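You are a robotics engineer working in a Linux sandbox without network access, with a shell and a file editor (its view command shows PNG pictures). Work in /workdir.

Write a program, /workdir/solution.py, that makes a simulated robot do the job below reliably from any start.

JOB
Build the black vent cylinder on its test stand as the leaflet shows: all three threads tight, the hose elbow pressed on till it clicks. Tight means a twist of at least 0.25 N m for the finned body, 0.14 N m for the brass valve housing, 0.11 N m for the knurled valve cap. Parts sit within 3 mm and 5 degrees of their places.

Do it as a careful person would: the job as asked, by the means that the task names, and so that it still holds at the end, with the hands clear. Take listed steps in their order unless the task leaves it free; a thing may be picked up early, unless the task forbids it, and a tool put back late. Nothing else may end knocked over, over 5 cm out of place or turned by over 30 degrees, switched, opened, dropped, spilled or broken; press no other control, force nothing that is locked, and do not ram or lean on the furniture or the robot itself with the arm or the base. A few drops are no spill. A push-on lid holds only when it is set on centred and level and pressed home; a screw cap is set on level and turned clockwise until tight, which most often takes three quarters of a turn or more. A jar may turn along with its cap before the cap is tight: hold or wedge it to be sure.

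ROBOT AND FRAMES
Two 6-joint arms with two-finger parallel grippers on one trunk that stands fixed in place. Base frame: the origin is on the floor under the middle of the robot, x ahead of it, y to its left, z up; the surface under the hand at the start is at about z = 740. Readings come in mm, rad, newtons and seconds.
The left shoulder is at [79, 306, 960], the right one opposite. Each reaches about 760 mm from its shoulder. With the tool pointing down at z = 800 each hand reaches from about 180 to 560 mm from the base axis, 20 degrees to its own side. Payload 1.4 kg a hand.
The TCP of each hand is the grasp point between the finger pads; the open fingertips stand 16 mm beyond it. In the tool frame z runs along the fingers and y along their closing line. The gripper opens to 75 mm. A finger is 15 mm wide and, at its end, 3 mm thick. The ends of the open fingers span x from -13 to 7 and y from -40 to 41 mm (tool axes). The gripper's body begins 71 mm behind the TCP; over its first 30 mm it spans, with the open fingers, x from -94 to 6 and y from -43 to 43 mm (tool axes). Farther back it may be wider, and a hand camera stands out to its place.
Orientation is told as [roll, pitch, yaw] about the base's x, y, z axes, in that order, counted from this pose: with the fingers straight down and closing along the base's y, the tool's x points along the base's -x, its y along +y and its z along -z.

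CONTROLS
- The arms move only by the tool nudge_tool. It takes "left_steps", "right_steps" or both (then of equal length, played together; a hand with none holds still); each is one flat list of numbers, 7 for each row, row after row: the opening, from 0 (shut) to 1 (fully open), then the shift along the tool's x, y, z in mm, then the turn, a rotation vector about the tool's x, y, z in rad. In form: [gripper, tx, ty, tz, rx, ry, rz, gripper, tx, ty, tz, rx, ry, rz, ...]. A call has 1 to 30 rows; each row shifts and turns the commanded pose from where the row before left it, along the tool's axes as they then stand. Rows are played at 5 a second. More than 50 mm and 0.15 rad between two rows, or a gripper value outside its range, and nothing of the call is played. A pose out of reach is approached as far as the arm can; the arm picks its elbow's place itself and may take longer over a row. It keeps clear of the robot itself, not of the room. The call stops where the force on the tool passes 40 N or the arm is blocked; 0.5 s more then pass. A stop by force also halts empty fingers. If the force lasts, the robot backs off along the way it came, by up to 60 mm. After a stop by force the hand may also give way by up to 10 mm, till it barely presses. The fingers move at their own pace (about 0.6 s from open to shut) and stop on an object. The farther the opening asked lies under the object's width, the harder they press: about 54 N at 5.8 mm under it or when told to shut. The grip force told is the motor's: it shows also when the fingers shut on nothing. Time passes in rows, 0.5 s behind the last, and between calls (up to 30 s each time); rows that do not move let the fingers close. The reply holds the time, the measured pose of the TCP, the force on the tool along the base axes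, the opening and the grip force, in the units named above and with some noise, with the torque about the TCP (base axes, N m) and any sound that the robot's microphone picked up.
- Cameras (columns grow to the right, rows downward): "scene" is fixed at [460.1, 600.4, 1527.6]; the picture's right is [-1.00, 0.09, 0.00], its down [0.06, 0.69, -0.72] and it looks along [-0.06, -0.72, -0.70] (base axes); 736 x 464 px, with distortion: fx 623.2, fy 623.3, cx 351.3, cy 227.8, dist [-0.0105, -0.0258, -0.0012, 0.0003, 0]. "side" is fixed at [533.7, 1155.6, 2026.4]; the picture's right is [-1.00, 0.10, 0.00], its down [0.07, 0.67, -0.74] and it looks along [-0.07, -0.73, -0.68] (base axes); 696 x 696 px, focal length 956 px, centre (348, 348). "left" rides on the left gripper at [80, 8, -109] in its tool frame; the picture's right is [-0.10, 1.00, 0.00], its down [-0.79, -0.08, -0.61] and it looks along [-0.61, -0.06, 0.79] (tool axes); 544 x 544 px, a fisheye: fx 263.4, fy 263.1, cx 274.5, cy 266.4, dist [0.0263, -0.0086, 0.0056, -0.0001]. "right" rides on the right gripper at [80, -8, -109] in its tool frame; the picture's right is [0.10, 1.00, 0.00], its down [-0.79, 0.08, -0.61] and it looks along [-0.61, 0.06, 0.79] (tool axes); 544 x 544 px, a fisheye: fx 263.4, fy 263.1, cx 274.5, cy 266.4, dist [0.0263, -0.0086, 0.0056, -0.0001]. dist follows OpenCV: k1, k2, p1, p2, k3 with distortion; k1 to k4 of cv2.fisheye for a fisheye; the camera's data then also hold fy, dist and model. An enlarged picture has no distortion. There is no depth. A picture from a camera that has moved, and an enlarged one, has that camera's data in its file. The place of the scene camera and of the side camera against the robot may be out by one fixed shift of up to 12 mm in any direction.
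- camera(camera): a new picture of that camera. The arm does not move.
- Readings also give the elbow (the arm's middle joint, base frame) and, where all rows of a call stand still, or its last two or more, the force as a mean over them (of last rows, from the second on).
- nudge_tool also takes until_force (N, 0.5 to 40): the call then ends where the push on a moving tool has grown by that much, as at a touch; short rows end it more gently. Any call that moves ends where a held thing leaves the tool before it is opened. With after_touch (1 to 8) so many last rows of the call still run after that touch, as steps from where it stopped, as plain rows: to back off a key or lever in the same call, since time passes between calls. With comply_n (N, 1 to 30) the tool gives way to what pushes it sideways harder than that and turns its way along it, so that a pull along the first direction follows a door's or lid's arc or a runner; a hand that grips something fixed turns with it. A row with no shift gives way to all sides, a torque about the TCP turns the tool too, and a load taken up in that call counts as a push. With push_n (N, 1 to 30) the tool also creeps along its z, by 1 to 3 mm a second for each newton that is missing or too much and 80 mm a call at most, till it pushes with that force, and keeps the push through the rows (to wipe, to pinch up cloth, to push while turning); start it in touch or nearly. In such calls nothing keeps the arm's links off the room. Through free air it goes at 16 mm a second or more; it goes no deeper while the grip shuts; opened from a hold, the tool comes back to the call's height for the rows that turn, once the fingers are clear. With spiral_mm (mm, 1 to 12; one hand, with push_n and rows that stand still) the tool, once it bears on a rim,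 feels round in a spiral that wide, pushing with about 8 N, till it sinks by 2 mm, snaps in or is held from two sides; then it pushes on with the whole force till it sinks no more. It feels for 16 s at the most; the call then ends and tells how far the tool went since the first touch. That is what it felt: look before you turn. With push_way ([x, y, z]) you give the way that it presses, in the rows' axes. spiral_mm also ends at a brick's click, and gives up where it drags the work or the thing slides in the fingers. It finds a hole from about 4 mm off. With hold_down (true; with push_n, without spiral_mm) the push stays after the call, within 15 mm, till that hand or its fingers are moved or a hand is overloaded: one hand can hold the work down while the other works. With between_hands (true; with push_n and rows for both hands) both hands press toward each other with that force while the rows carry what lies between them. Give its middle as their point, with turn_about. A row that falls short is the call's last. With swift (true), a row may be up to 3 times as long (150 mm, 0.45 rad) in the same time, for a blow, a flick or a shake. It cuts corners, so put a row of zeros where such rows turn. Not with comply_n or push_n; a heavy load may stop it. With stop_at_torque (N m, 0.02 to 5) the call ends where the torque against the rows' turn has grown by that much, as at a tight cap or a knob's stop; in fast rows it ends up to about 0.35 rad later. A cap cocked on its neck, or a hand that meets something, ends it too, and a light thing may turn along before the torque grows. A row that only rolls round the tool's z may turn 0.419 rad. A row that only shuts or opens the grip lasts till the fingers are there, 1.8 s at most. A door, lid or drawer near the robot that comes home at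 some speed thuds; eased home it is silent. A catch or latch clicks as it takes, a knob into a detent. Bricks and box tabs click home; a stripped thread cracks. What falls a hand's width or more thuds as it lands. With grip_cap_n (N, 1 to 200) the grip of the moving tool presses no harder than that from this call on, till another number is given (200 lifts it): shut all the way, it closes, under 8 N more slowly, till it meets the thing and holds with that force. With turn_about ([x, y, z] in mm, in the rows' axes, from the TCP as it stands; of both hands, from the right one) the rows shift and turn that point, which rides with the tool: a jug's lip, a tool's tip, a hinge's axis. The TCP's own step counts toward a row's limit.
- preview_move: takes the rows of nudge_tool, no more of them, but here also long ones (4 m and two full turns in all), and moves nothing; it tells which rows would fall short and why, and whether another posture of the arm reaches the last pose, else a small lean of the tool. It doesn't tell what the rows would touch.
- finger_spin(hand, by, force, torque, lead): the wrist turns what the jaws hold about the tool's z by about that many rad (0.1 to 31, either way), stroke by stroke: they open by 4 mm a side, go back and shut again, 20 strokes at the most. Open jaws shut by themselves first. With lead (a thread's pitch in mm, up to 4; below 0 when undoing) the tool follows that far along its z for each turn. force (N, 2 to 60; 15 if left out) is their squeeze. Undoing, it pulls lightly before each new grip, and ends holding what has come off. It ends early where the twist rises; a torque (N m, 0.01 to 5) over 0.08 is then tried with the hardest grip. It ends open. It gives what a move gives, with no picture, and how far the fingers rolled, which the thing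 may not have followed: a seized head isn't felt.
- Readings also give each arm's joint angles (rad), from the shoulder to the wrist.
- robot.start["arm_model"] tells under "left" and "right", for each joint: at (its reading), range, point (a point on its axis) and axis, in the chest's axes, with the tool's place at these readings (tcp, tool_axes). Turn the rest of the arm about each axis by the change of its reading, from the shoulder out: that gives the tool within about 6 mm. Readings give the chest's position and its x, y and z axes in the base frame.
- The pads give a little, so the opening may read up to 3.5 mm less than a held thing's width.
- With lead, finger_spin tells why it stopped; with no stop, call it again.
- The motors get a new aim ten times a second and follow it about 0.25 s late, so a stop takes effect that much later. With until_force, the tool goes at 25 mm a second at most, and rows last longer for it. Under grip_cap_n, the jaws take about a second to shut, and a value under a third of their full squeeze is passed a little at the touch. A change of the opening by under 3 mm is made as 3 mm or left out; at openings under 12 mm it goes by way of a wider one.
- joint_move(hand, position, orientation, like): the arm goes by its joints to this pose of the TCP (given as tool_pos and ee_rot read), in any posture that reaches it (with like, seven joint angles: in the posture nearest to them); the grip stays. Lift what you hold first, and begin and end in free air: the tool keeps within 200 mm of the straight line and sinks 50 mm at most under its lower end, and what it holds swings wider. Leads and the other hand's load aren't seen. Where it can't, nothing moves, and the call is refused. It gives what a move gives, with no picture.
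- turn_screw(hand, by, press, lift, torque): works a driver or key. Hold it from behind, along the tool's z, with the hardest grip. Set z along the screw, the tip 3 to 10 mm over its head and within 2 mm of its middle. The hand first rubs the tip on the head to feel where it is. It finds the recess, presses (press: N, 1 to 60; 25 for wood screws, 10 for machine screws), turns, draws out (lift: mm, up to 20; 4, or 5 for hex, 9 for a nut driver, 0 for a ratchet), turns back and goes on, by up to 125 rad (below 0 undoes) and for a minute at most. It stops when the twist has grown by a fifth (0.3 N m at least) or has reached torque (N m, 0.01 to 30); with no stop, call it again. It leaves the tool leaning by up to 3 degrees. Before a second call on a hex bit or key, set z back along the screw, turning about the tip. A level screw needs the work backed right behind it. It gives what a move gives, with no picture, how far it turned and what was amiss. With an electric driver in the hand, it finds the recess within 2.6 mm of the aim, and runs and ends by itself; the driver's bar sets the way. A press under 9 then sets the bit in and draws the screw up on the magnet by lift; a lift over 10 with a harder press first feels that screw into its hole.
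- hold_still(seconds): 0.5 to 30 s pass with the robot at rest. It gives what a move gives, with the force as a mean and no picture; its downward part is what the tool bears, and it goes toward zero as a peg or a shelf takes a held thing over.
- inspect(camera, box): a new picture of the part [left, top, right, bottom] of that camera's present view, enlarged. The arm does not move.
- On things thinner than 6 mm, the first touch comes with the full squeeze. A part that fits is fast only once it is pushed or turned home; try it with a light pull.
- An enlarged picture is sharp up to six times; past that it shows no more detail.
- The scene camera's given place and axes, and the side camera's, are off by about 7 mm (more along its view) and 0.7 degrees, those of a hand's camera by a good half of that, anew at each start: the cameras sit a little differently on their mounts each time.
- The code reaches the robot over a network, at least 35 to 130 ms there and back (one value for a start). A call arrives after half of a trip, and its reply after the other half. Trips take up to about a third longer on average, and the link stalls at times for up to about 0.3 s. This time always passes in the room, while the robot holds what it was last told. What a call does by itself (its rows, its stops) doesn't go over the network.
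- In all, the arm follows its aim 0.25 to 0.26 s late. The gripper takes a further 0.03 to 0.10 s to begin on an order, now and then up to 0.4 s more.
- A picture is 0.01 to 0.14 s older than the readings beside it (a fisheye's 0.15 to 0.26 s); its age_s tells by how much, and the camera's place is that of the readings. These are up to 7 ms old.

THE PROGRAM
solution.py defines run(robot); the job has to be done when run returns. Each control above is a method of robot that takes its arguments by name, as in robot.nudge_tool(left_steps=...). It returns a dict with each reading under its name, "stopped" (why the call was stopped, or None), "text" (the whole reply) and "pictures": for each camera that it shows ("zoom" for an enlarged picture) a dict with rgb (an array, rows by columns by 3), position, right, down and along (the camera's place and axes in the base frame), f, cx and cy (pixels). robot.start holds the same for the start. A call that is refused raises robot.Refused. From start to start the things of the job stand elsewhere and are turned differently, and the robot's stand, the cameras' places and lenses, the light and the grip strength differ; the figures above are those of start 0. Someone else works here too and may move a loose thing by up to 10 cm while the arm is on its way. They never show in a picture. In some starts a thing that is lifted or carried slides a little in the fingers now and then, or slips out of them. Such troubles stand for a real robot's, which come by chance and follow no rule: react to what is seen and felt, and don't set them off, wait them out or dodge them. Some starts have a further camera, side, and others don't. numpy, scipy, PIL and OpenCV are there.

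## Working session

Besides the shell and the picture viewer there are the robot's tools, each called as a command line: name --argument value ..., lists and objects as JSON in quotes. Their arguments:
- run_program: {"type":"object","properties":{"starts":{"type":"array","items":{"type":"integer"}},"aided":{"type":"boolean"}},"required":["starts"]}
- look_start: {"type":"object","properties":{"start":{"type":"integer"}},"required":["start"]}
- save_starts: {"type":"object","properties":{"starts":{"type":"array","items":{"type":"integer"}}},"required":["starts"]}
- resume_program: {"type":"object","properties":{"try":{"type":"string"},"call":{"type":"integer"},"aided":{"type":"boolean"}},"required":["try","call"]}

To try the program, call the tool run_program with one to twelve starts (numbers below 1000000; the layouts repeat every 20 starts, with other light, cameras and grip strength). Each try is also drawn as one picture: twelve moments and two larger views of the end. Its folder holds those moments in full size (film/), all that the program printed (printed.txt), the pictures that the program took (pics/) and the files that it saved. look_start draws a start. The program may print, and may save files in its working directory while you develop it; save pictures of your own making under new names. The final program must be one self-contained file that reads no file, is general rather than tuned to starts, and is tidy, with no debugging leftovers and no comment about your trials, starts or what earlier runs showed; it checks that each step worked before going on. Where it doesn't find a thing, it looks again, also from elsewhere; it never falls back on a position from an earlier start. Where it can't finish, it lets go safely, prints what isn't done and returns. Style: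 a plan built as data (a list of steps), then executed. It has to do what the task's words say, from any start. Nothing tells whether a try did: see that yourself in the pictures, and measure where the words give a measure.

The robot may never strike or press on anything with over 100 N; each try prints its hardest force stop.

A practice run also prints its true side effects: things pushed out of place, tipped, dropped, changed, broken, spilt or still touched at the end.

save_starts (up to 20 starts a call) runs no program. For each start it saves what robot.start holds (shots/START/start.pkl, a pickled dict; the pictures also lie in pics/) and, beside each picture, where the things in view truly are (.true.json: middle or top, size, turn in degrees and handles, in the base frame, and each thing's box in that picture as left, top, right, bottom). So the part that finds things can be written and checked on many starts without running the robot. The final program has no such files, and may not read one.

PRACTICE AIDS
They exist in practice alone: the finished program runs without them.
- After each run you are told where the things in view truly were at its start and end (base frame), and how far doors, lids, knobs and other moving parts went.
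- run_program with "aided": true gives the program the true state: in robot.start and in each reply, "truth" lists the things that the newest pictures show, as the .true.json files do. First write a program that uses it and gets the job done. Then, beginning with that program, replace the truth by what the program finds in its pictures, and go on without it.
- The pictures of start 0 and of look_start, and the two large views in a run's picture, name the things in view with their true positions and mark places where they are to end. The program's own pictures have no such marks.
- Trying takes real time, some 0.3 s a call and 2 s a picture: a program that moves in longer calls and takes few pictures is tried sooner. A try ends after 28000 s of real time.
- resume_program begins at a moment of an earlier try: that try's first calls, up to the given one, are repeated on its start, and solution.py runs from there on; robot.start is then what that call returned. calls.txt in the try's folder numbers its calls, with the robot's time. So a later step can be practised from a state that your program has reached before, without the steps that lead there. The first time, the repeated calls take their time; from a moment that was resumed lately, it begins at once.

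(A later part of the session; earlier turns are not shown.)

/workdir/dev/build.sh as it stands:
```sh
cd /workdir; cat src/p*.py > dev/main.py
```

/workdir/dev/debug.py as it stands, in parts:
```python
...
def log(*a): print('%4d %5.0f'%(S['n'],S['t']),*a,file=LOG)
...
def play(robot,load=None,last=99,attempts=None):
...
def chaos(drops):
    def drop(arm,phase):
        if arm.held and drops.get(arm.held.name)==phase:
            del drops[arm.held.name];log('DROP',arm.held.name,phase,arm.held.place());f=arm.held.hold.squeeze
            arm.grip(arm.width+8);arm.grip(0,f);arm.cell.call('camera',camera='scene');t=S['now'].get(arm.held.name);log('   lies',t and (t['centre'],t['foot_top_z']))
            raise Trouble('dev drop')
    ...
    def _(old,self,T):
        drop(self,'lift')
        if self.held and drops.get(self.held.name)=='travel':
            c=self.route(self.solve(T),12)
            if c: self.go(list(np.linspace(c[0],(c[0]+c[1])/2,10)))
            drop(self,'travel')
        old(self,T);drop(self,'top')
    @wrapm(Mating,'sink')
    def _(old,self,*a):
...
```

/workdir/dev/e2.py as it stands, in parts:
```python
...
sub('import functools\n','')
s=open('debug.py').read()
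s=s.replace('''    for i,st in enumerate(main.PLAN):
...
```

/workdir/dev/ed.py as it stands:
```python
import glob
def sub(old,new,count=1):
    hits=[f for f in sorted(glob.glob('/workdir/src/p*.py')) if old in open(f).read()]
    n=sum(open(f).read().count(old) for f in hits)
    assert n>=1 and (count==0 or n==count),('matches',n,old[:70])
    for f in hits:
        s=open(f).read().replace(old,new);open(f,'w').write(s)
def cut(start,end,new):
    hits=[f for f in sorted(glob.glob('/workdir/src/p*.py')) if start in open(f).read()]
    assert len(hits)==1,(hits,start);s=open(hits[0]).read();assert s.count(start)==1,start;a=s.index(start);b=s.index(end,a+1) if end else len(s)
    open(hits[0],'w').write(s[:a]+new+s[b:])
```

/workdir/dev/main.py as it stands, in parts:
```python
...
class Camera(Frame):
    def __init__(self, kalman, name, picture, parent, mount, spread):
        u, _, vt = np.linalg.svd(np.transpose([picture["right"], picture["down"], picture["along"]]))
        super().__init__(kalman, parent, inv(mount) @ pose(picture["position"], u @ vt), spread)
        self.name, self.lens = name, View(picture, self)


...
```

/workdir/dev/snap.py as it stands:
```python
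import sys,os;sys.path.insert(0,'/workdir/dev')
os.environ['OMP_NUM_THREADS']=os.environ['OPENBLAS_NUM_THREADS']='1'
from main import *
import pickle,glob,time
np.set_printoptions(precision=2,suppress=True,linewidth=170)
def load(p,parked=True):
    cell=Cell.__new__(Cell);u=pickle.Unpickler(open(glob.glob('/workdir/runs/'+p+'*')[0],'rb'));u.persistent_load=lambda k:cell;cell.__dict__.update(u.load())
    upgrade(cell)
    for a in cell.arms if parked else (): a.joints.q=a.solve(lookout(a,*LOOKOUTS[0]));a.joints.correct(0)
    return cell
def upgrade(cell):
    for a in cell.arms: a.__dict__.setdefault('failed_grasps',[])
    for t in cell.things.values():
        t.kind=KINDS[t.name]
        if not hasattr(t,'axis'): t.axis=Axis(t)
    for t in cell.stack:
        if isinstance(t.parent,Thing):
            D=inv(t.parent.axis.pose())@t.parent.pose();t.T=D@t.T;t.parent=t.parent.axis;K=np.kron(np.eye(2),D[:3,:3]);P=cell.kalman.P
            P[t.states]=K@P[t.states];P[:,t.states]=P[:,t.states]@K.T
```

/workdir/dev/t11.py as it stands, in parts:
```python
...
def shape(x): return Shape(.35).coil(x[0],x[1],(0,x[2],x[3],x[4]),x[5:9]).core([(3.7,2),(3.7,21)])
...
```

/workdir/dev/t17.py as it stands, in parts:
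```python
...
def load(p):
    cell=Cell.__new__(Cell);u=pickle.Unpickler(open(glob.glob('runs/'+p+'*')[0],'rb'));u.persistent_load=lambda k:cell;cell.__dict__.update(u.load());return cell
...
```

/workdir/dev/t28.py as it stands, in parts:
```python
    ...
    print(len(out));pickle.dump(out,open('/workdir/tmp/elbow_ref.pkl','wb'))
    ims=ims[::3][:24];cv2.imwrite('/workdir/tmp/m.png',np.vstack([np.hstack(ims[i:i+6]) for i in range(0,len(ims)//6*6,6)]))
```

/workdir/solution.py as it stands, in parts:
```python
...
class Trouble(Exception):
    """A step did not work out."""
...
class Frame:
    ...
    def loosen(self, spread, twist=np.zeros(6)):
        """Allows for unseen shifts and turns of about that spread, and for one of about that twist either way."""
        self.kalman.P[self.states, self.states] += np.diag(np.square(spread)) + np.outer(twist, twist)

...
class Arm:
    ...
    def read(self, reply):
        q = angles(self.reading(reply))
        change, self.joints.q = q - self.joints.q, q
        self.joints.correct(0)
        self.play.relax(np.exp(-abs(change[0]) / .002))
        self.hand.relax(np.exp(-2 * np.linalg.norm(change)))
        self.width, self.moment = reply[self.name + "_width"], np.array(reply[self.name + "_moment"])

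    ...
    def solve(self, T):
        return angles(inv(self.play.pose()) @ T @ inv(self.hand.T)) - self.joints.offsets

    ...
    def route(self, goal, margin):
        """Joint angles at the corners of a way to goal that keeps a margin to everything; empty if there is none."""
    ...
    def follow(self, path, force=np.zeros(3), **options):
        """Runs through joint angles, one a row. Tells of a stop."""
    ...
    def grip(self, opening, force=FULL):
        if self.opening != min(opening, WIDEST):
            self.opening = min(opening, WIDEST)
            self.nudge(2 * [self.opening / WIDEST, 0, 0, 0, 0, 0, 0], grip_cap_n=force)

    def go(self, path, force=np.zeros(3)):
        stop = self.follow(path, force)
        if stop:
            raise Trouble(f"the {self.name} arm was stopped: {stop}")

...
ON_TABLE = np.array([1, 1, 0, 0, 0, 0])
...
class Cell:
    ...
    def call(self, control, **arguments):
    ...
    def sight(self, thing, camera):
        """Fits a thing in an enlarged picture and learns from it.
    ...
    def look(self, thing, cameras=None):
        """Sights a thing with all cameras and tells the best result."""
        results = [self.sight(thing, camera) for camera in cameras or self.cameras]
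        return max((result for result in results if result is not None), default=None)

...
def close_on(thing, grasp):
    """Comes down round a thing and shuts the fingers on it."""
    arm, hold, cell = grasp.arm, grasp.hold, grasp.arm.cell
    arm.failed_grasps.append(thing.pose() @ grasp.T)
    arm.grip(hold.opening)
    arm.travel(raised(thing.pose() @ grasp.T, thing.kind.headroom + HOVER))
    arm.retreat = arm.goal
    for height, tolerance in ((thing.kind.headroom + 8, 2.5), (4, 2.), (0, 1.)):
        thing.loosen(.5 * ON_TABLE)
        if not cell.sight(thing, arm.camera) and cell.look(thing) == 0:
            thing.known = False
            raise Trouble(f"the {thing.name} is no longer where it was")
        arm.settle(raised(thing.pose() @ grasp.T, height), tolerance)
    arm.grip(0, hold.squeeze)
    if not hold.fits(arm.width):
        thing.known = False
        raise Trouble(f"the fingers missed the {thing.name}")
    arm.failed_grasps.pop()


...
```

View /workdir/runs/044_start318/film.png

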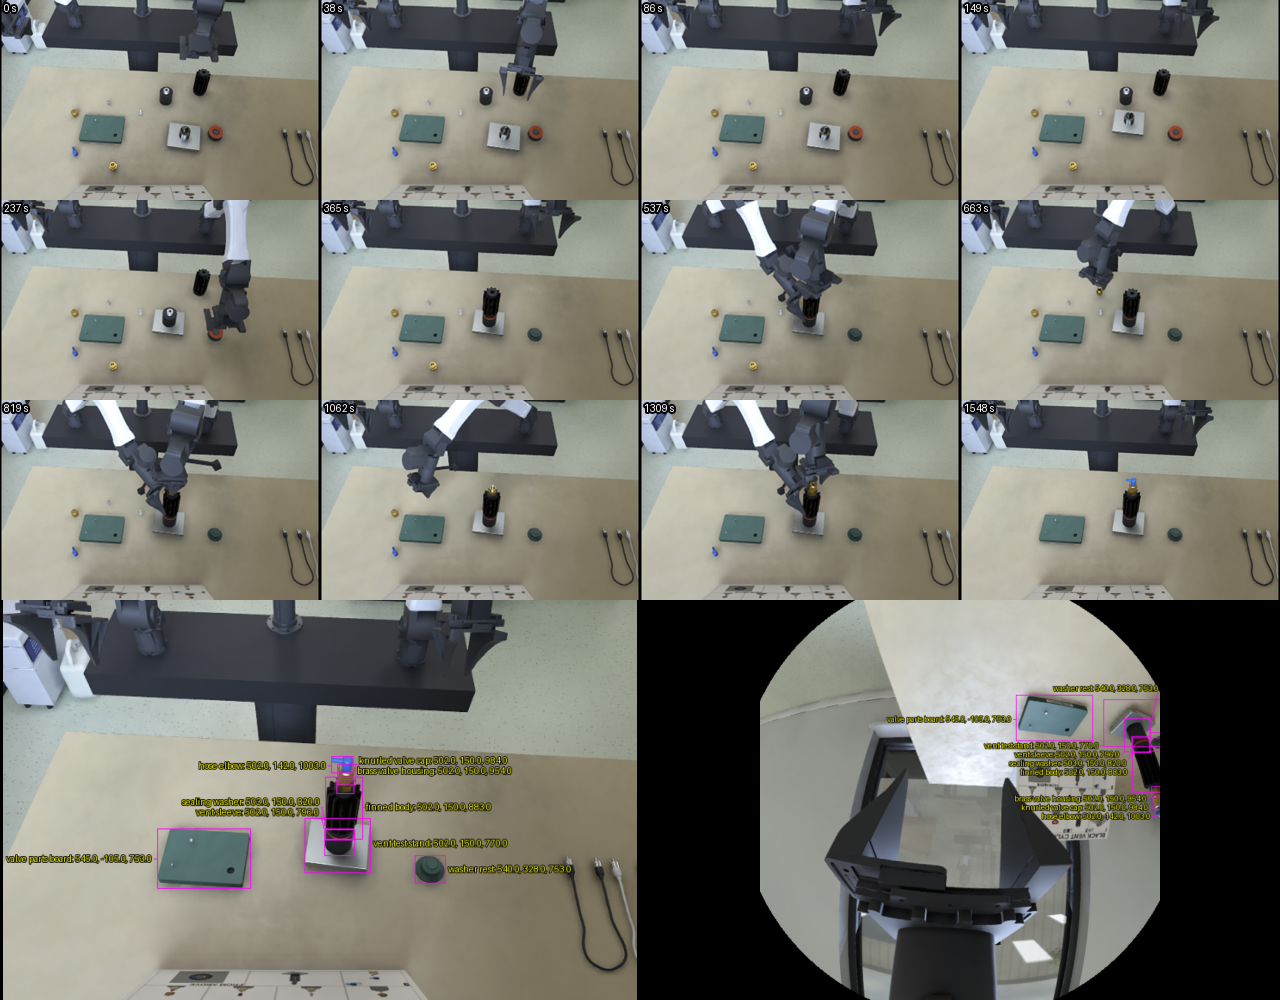

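```bash
cd /workdir; cat > dev/rec.py <<'EOF'
import sys,glob
def calls(d):
    C=[(int(l.split()[0]),float(l.split()[1]),l.split()[3]) for l in open('/workdir/runs/'+d+'/calls.txt')]
    pics=sorted(glob.glob('/workdir/runs/'+d+'/pics/*_zoom.png'),key=lambda f:int(f.split('/')[-1].split('_')[0]))
    return C,dict(zip([c[0] for c in C if c[2]=='inspect'],pics))
if __name__=='__main__':
    C,P=calls(sys.argv[1])
    if len(sys.argv)==2:
        print(sys.argv[1],[(b[0],b[1],round(b[1]-a[1],1)) for a,b,c in zip(C,C[1:],C[2:]) if b[2]=='hold_still' and c[2]!='inspect' and b[1]-a[1]>1.5])
    else:
        print('; '.join('%d %.0f %s'%(n,t,P[n].split('/')[-1][:-9] if n in P else k[0]) for n,t,k in C[int(sys.argv[2])-1:int(sys.argv[3])]))
EOF
for s in 313 315 316 318 319 320; do python dev/rec.py 044_start$s; done; ls runs/044_start318/pics | grep -v zoom | grep png | sed 's/.*_//' | sort | uniq -c
```

```text
044_start313 [(959, 911.6, 2.1), (1000, 953.9, 2.2)]
044_start315 [(170, 109.7, 2.3)]
044_start316 [(487, 285.9, 2.2), (679, 448.6, 2.2), (717, 492.9, 2.1)]
044_start318 [(706, 592.4, 2.1)]
044_start319 [(225, 183.2, 2.1), (261, 213.2, 2.2), (302, 254.7, 2.1)]
044_start320 [(187, 116.6, 2.1), (1028, 921.5, 2.2)]
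      1 left.png
      1 right.png
      2 scene.png
      2 side.png
```

```bash
cd /workdir; python dev/rec.py 044_start318 672 745
```

```text
672 557 720; 673 558 721; 674 558 722; 675 558 723; 676 561 n; 677 566 n; 678 567 h; 679 567 728; 680 568 729; 681 568 730; 682 568 731; 683 568 732; 684 568 733; 685 570 n; 686 575 n; 687 576 h; 688 576 737; 689 576 738; 690 577 739; 691 577 740; 692 578 n; 693 579 n; 694 580 n; 695 581 h; 696 581 745; 697 583 n; 698 584 n; 699 585 n; 700 586 n; 701 587 h; 702 587 751; 703 588 n; 704 589 n; 705 590 n; 706 592 h; 707 593 n; 708 595 n; 709 597 n; 710 602 n; 711 603 h; 712 603 762; 713 603 763; 714 603 764; 715 604 765; 716 604 766; 717 604 767; 718 606 n; 719 611 n; 720 612 h; 721 612 771; 722 613 n; 723 614 n; 724 615 n; 725 616 h; 726 616 776; 727 618 n; 728 619 n; 729 620 n; 730 621 n; 731 622 n; 732 623 h; 733 623 783; 734 624 n; 735 625 n; 736 626 n; 737 628 n; 738 629 h; 739 629 790; 740 629 791; 741 633 n; 742 634 h; 743 634 794; 744 635 795; 745 635 796
```

```bash
cd /workdir; cat dev/mont.py; P=runs/044_start318/pics; python - <<'EOF'
import cv2,numpy as np,json
def sheet(d,ns,cols=5,s=250):
    ims=[]
    for n in ns:
        f='/workdir/runs/%s/pics/%03d_zoom'%(d,n);im=cv2.imread(f+'.png');k=s/max(im.shape);im=cv2.resize(im,None,fx=k,fy=k,interpolation=cv2.INTER_AREA)
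        o=np.zeros((s,s,3),np.uint8);o[:im.shape[0],:im.shape[1]]=im[:s,:s];cv2.putText(o,'%d %s'%(n,np.int32(json.load(open(f+'.json'))['position'])),(2,12),0,.4,(0,255,255));ims.append(o)
    while len(ims)%cols: ims.append(0*ims[0])
    cv2.imwrite('/workdir/tmp/m.png',np.vstack([np.hstack(ims[i:i+cols]) for i in range(0,len(ims),cols)]))
sheet('044_start318',[730,737,738,739,740,745,751,764,771,776])
EOF
cat > dev/sheet.py <<'EOF'
import cv2,numpy as np,json,sys
def sheet(d,ns,cols=5,s=250):
    ims=[]
    for n in ns:
        f='/workdir/runs/%s/pics/%03d_zoom'%(d,n);im=cv2.imread(f+'.png');k=s/max(im.shape);im=cv2.resize(im,None,fx=k,fy=k,interpolation=cv2.INTER_AREA)
        o=np.zeros((s,s,3),np.uint8);o[:im.shape[0],:im.shape[1]]=im[:s,:s];cv2.putText(o,'%d %s'%(n,np.int32(json.load(open(f+'.json'))['position'])),(2,12),0,.4,(0,255,255));ims.append(o)
    while len(ims)%cols: ims.append(0*ims[0])
    cv2.imwrite('/workdir/tmp/m.png',np.vstack([np.hstack(ims[i:i+cols]) for i in range(0,len(ims),cols)]))
sheet(sys.argv[1],map(int,sys.argv[2:]))
EOF
```

```text
import sys,cv2,numpy as np
def mont(ims,cols,out,scale=1):
    h=max(i.shape[0] for i in ims);w=max(i.shape[1] for i in ims)
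    rows=(len(ims)+cols-1)//cols
    M=np.zeros((rows*h,cols*w,3),np.uint8)
    for k,i in enumerate(ims): M[(k//cols)*h:(k//cols)*h+i.shape[0],(k%cols)*w:(k%cols)*w+i.shape[1]]=i
    if scale!=1: M=cv2.resize(M,None,fx=scale,fy=scale,interpolation=cv2.INTER_AREA if scale<1 else cv2.INTER_CUBIC)
    cv2.imwrite(out,M)
if __name__=='__main__':
    ims=[]
    for f in sys.argv[4:]:
        i=cv2.imread(f); cv2.putText(i,'/'.join(f.split('/')[-3:]),(4,14),0,0.5,(0,255,255),1); ims.append(i)
    mont(ims,int(sys.argv[2]),sys.argv[1],float(sys.argv[3]))
```

View /workdir/tmp/m.png

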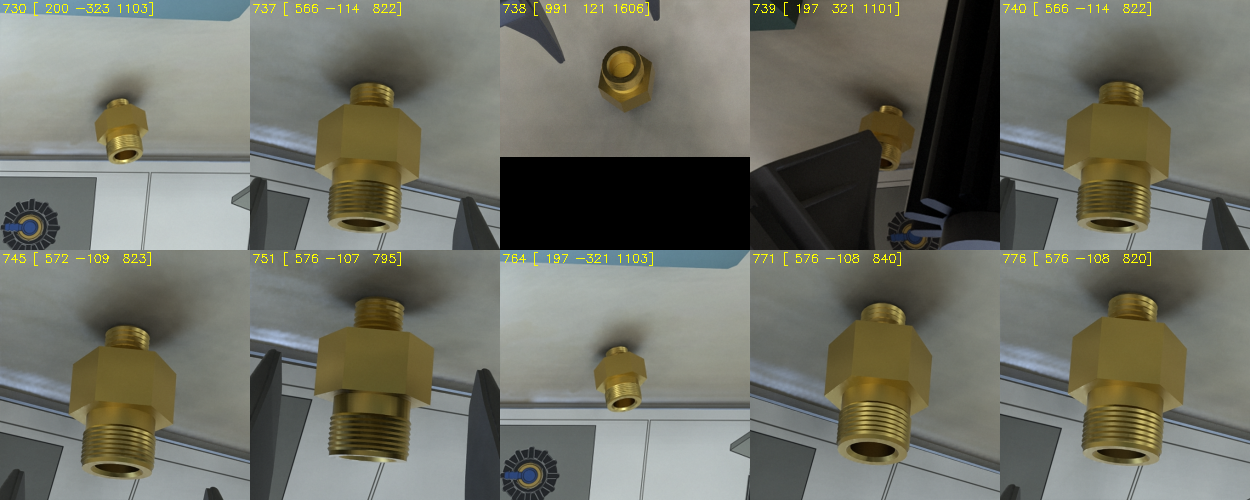

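```bash
cd /workdir; python dev/rec.py 044_start316 655 775; python dev/rec.py 044_start320 1008 1040; python dev/rec.py 044_start313 940 1005
```

```text
655 421 698; 656 421 699; 657 421 700; 658 421 701; 659 421 702; 660 424 n; 661 428 n; 662 429 h; 663 429 706; 664 430 n; 665 431 n; 666 432 h; 667 432 711; 668 433 n; 669 434 h; 670 435 714; 671 436 n; 672 438 n; 673 440 n; 674 441 h; 675 441 719; 676 441 720; 677 441 721; 678 446 n; 679 449 h; 680 453 n; 681 454 h; 682 454 727; 683 454 728; 684 454 729; 685 455 730; 686 455 731; 687 455 732; 688 455 733; 689 455 c; 690 456 735; 691 456 736; 692 456 737; 693 456 738; 694 461 n; 695 468 n; 696 469 n; 697 470 h; 698 470 743; 699 471 n; 700 472 n; 701 473 h; 702 474 747; 703 475 n; 704 476 h; 705 476 750; 706 477 n; 707 478 n; 708 479 n; 709 482 n; 710 483 n; 711 484 h; 712 484 758; 713 484 759; 714 485 760; 715 485 761; 716 491 n; 717 493 h; 718 497 n; 719 498 h; 720 499 766; 721 499 767; 722 499 768; 723 499 769; 724 499 770; 725 500 771; 726 500 772; 727 500 c; 728 501 774; 729 501 775; 730 501 776; 731 501 777; 732 501 778; 733 502 779; 734 502 780; 735 502 781; 736 502 782; 737 502 783; 738 503 784; 739 503 c; 740 503 c; 741 504 787; 742 504 788; 743 504 789; 744 504 790; 745 504 c; 746 505 792; 747 505 793; 748 505 794; 749 505 795; 750 506 796; 751 506 797; 752 506 798; 753 506 799; 754 507 800; 755 507 801; 756 507 802; 757 507 803; 758 508 804; 759 508 805; 760 508 806; 761 508 807; 762 508 808; 763 509 809; 764 509 810; 765 513 n; 766 519 n; 767 520 h; 768 520 814; 769 521 n; 770 522 h; 771 522 817; 772 524 n; 773 525 n; 774 526 h; 775 526 821
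1008 900 n; 1009 902 n; 1010 903 h; 1011 903 1067; 1012 903 1068; 1013 903 1069; 1014 904 1070; 1015 907 n; 1016 910 n; 1017 911 h; 1018 911 1074; 1019 911 1075; 1020 912 1076; 1021 914 n; 1022 918 n; 1023 919 h; 1024 919 1081; 1025 919 1082; 1026 919 1083; 1027 919 1084; 1028 922 h; 1029 922 n; 1030 924 n; 1031 925 n; 1032 928 n; 1033 929 h; 1034 929 1091; 1035 929 1092; 1036 930 1093; 1037 930 1094; 1038 930 1095; 1039 931 1096; 1040 931 1097
940 894 h; 941 894 997; 942 894 998; 943 894 999; 944 895 1000; 945 898 n; 946 902 n; 947 903 h; 948 903 1005; 949 904 n; 950 905 h; 951 905 1008; 952 906 1009; 953 906 1010; 954 907 n; 955 908 n; 956 909 h; 957 909 1014; 958 910 1015; 959 912 h; 960 913 n; 961 914 n; 962 915 n; 963 919 n; 964 920 h; 965 920 1022; 966 920 1023; 967 921 1024; 968 921 1025; 969 922 1026; 970 922 1027; 971 923 1028; 972 923 1029; 973 924 1030; 974 925 1031; 975 926 1032; 976 927 1033; 977 928 1034; 978 928 1035; 979 929 1036; 980 930 1037; 981 930 1038; 982 932 1039; 983 932 1040; 984 933 1041; 985 934 1042; 986 934 1043; 987 938 n; 988 943 n; 989 944 h; 990 944 1047; 991 946 n; 992 947 n; 993 948 n; 994 949 h; 995 949 1052; 996 950 n; 997 951 h; 998 952 1056; 999 952 1057; 1000 954 h; 1001 955 n; 1002 956 n; 1003 958 n; 1004 963 n; 1005 964 h
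```

```bash
cd /workdir; python dev/sheet.py 044_start316 714 719 720 721 735 736 750 758 760 761; cp tmp/m.png tmp/a.png; python dev/sheet.py 044_start320 1067 1068 1069 1070 1074 1076 1081 1082 1083 1084; cp tmp/m.png tmp/b.png;  python dev/sheet.py 044_start313 1005 1008 1009 1010 1014 1015 1047 1052 1056 1057; python -c "
import cv2,numpy as np
cv2.imwrite('tmp/m.png',cv2.resize(np.vstack([cv2.imread('tmp/%s.png'%k) for k in 'abm']),None,fx=.85,fy=.85,interpolation=cv2.INTER_AREA))"
```

```text
(no output)
```

View /workdir/tmp/m.png

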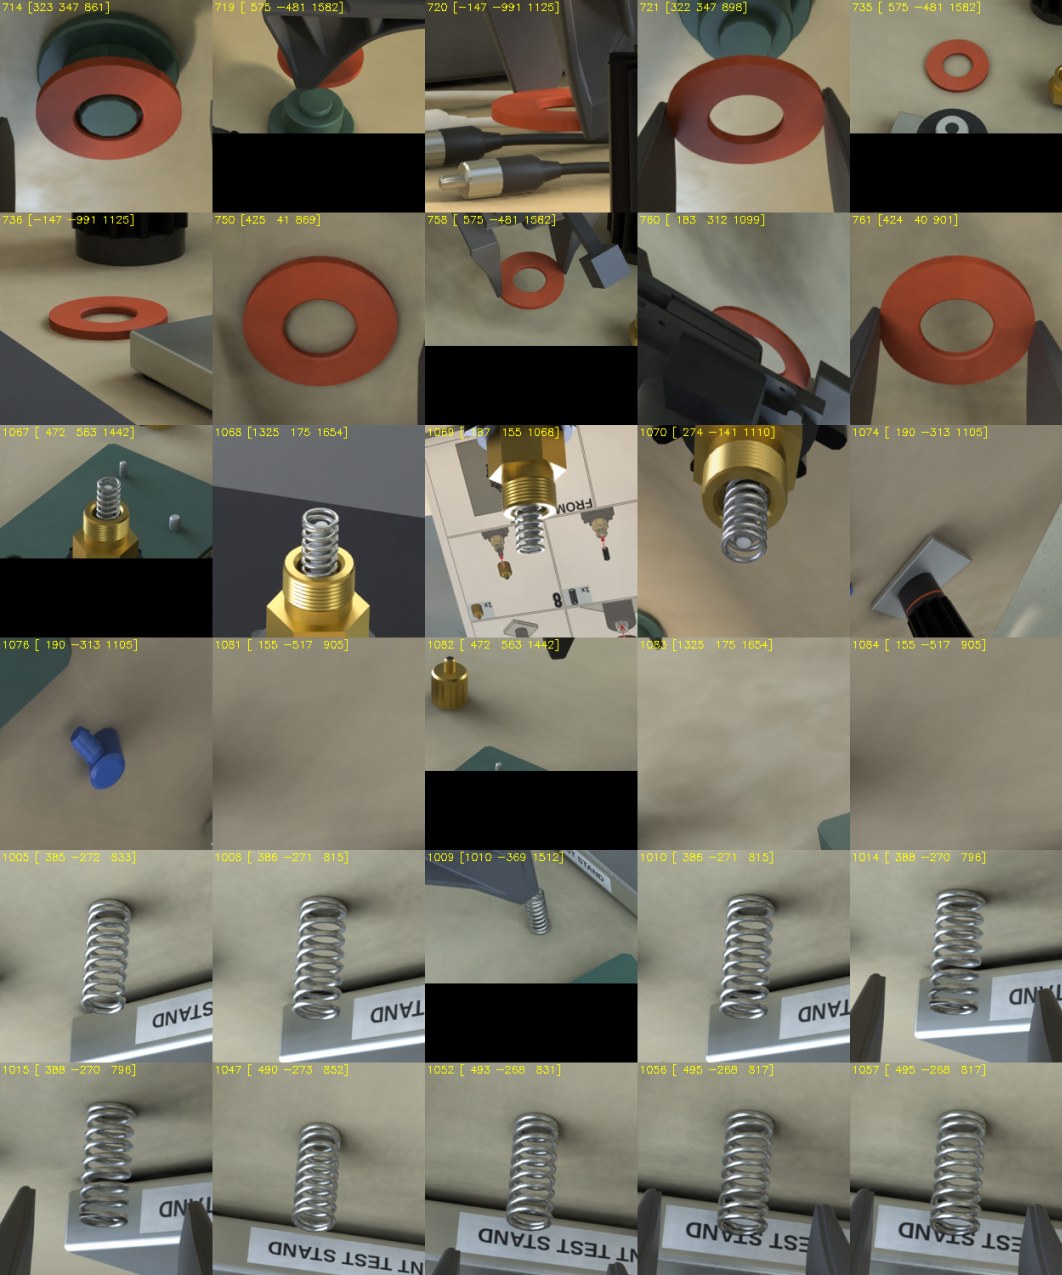

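```bash
cd /workdir; python dev/rec.py 044_start319 218 350
```

```text
218 175 n; 219 177 n; 220 178 h; 221 178 246; 222 178 247; 223 178 248; 224 181 n; 225 183 h; 226 186 n; 227 188 h; 228 188 254; 229 188 255; 230 188 256; 231 188 257; 232 188 258; 233 189 259; 234 189 260; 235 189 261; 236 189 c; 237 195 263; 238 196 264; 239 196 265; 240 196 266; 241 196 267; 242 197 268; 243 197 269; 244 197 270; 245 197 271; 246 198 272; 247 198 273; 248 198 274; 249 198 275; 250 198 276; 251 199 277; 252 199 278; 253 199 279; 254 203 n; 255 209 n; 256 210 h; 257 210 284; 258 210 285; 259 211 286; 260 211 287; 261 213 h; 262 214 n; 263 215 n; 264 216 n; 265 222 n; 266 224 h; 267 224 295; 268 224 296; 269 224 297; 270 224 298; 271 224 299; 272 225 300; 273 225 301; 274 225 302; 275 225 c; 276 232 304; 277 232 305; 278 232 306; 279 232 307; 280 233 308; 281 233 309; 282 233 310; 283 233 311; 284 234 312; 285 234 313; 286 234 314; 287 234 315; 288 234 316; 289 235 317; 290 235 318; 291 235 319; 292 235 320; 293 237 n; 294 244 n; 295 247 n; 296 248 h; 297 248 326; 298 250 n; 299 251 h; 300 251 329; 301 253 n; 302 255 h; 303 256 n; 304 257 n; 305 259 n; 306 266 n; 307 268 n; 308 269 h; 309 269 339; 310 269 340; 311 269 341; 312 270 342; 313 270 343; 314 270 344; 315 270 345; 316 270 346; 317 270 347; 318 271 348; 319 271 349; 320 271 350; 321 271 351; 322 272 352; 323 272 353; 324 272 354; 325 272 355; 326 272 356; 327 274 n; 328 277 n; 329 278 h; 330 279 361; 331 280 n; 332 281 n; 333 282 h; 334 282 365; 335 284 n; 336 285 n; 337 286 h; 338 286 369; 339 287 n; 340 288 n; 341 290 n; 342 291 h; 343 291 375; 344 291 376; 345 292 377; 346 298 n; 347 300 n; 348 301 h; 349 301 381; 350 302 382
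```

View /workdir/runs/044_start319/film.png

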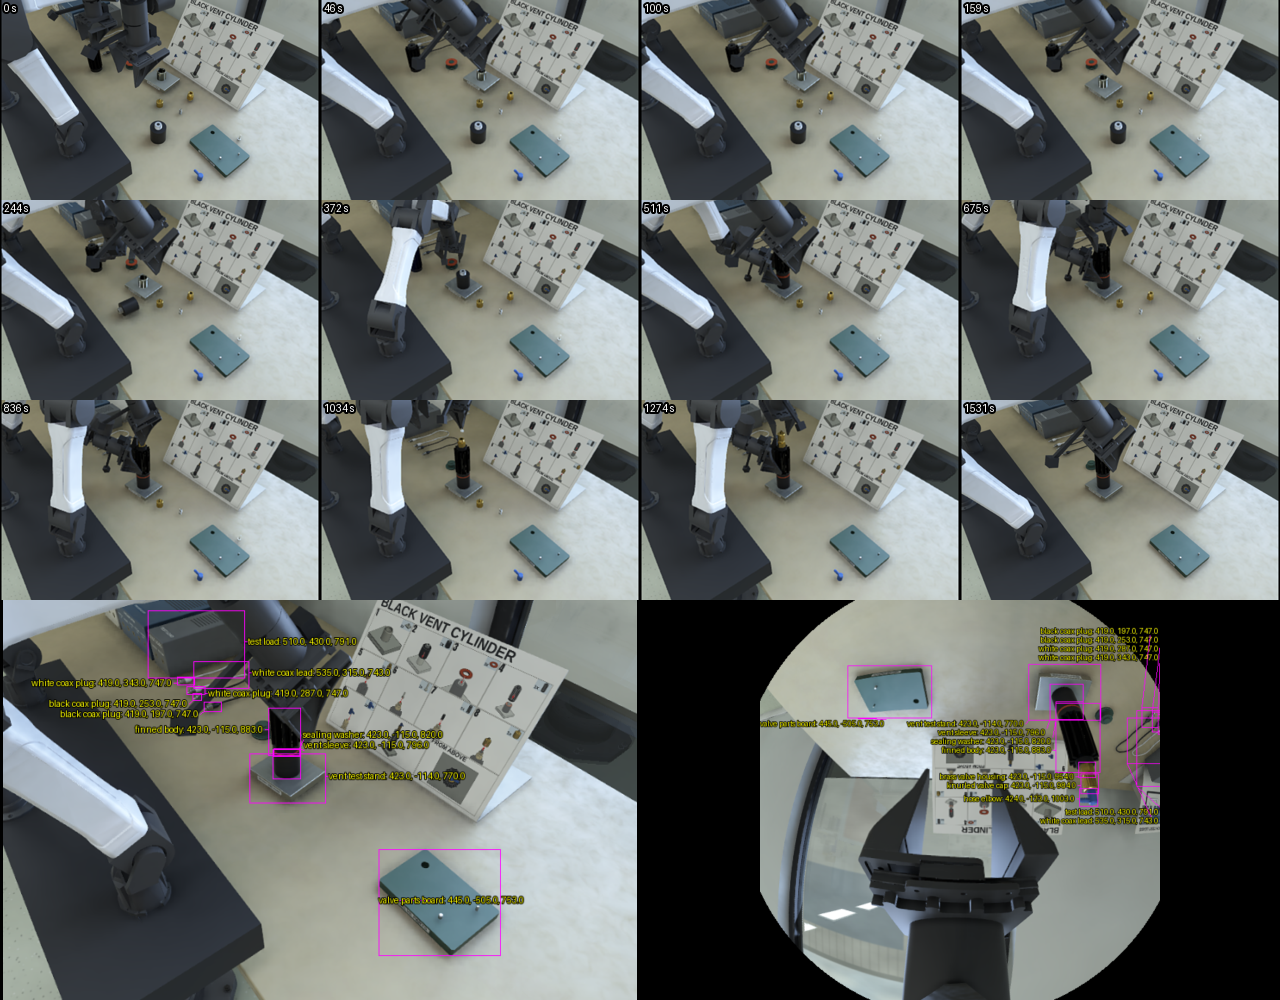

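```bash
cd /workdir; cp -r src tmp/src_044; cd dev; python - <<'EOF'
from ed import *
sub('''    arm.retreat = arm.goal
    for height, tolerance in ((thing.kind.headroom + 8, 2.5), (4, 2.), (0, 1.)):
        thing.loosen(.5 * ON_TABLE)
        if not cell.sight(thing, arm.camera) and cell.look(thing) == 0:
''','''    arm.retreat, results = arm.goal, []
    for height, tolerance in ((thing.kind.headroom + 8, 2.5), (4, 2.), (0, 1.)):
        thing.loosen(.5 * ON_TABLE)
        results.append(cell.sight(thing, arm.camera) or cell.look(thing))
        if 0 in results and not (thing.kind.grain and any(results)):
''')
s=open('debug.py').read()
s=s.replace('''        old(self,T);drop(self,'top')
''','''        if self.held and drops.get(self.held.name)=='moving':
            c=self.route(self.solve(T),12)
            if c:
                del drops[self.held.name];log('DROP',self.held.name,'moving');f=self.held.hold.squeeze
                self.go(list(np.linspace(c[0],c[0]+.2*(c[1]-c[0]),4)));self.opening=min(self.width+8,75)
                self.follow(list(np.linspace(c[0]+.4*(c[1]-c[0]),c[0]+.6*(c[1]-c[0]),2)));self.grip(0,f)
                self.cell.call('camera',camera='scene');t=S['now'].get(self.held.name);log('   lies',t and (t['centre'],t['foot_top_z']))
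                raise Trouble('dev drop')
        old(self,T);drop(self,'top')
''')
open('debug.py','w').write(s)
EOF
sh build.sh; cd /workdir; cat > tmp/stub_045.py <<'EOF'
import sys;sys.path.insert(0,'/workdir/dev')
from debug import *
def run(robot):
    s=int(os.getcwd().split('start')[-1]);S['cap']=1750
    big=dict(sleeve='moving',washer='moving',body='moving')
    drops={318:None,319:None,72:None,47:None,313:None,105:dict(housing='travel',poppet='travel',spring='travel',cap='travel',elbow='top'),
           402:dict(housing='moving',cap='moving'),404:dict(poppet='moving',spring='moving',elbow='moving')}.get(s,big)
    if drops: chaos(drops)
    play(robot,last={318:4,319:1,72:1,47:4,313:6}.get(s,3 if drops is big else 99))
EOF
cp tmp/stub_045.py solution.py
```

```text
(no output)
```

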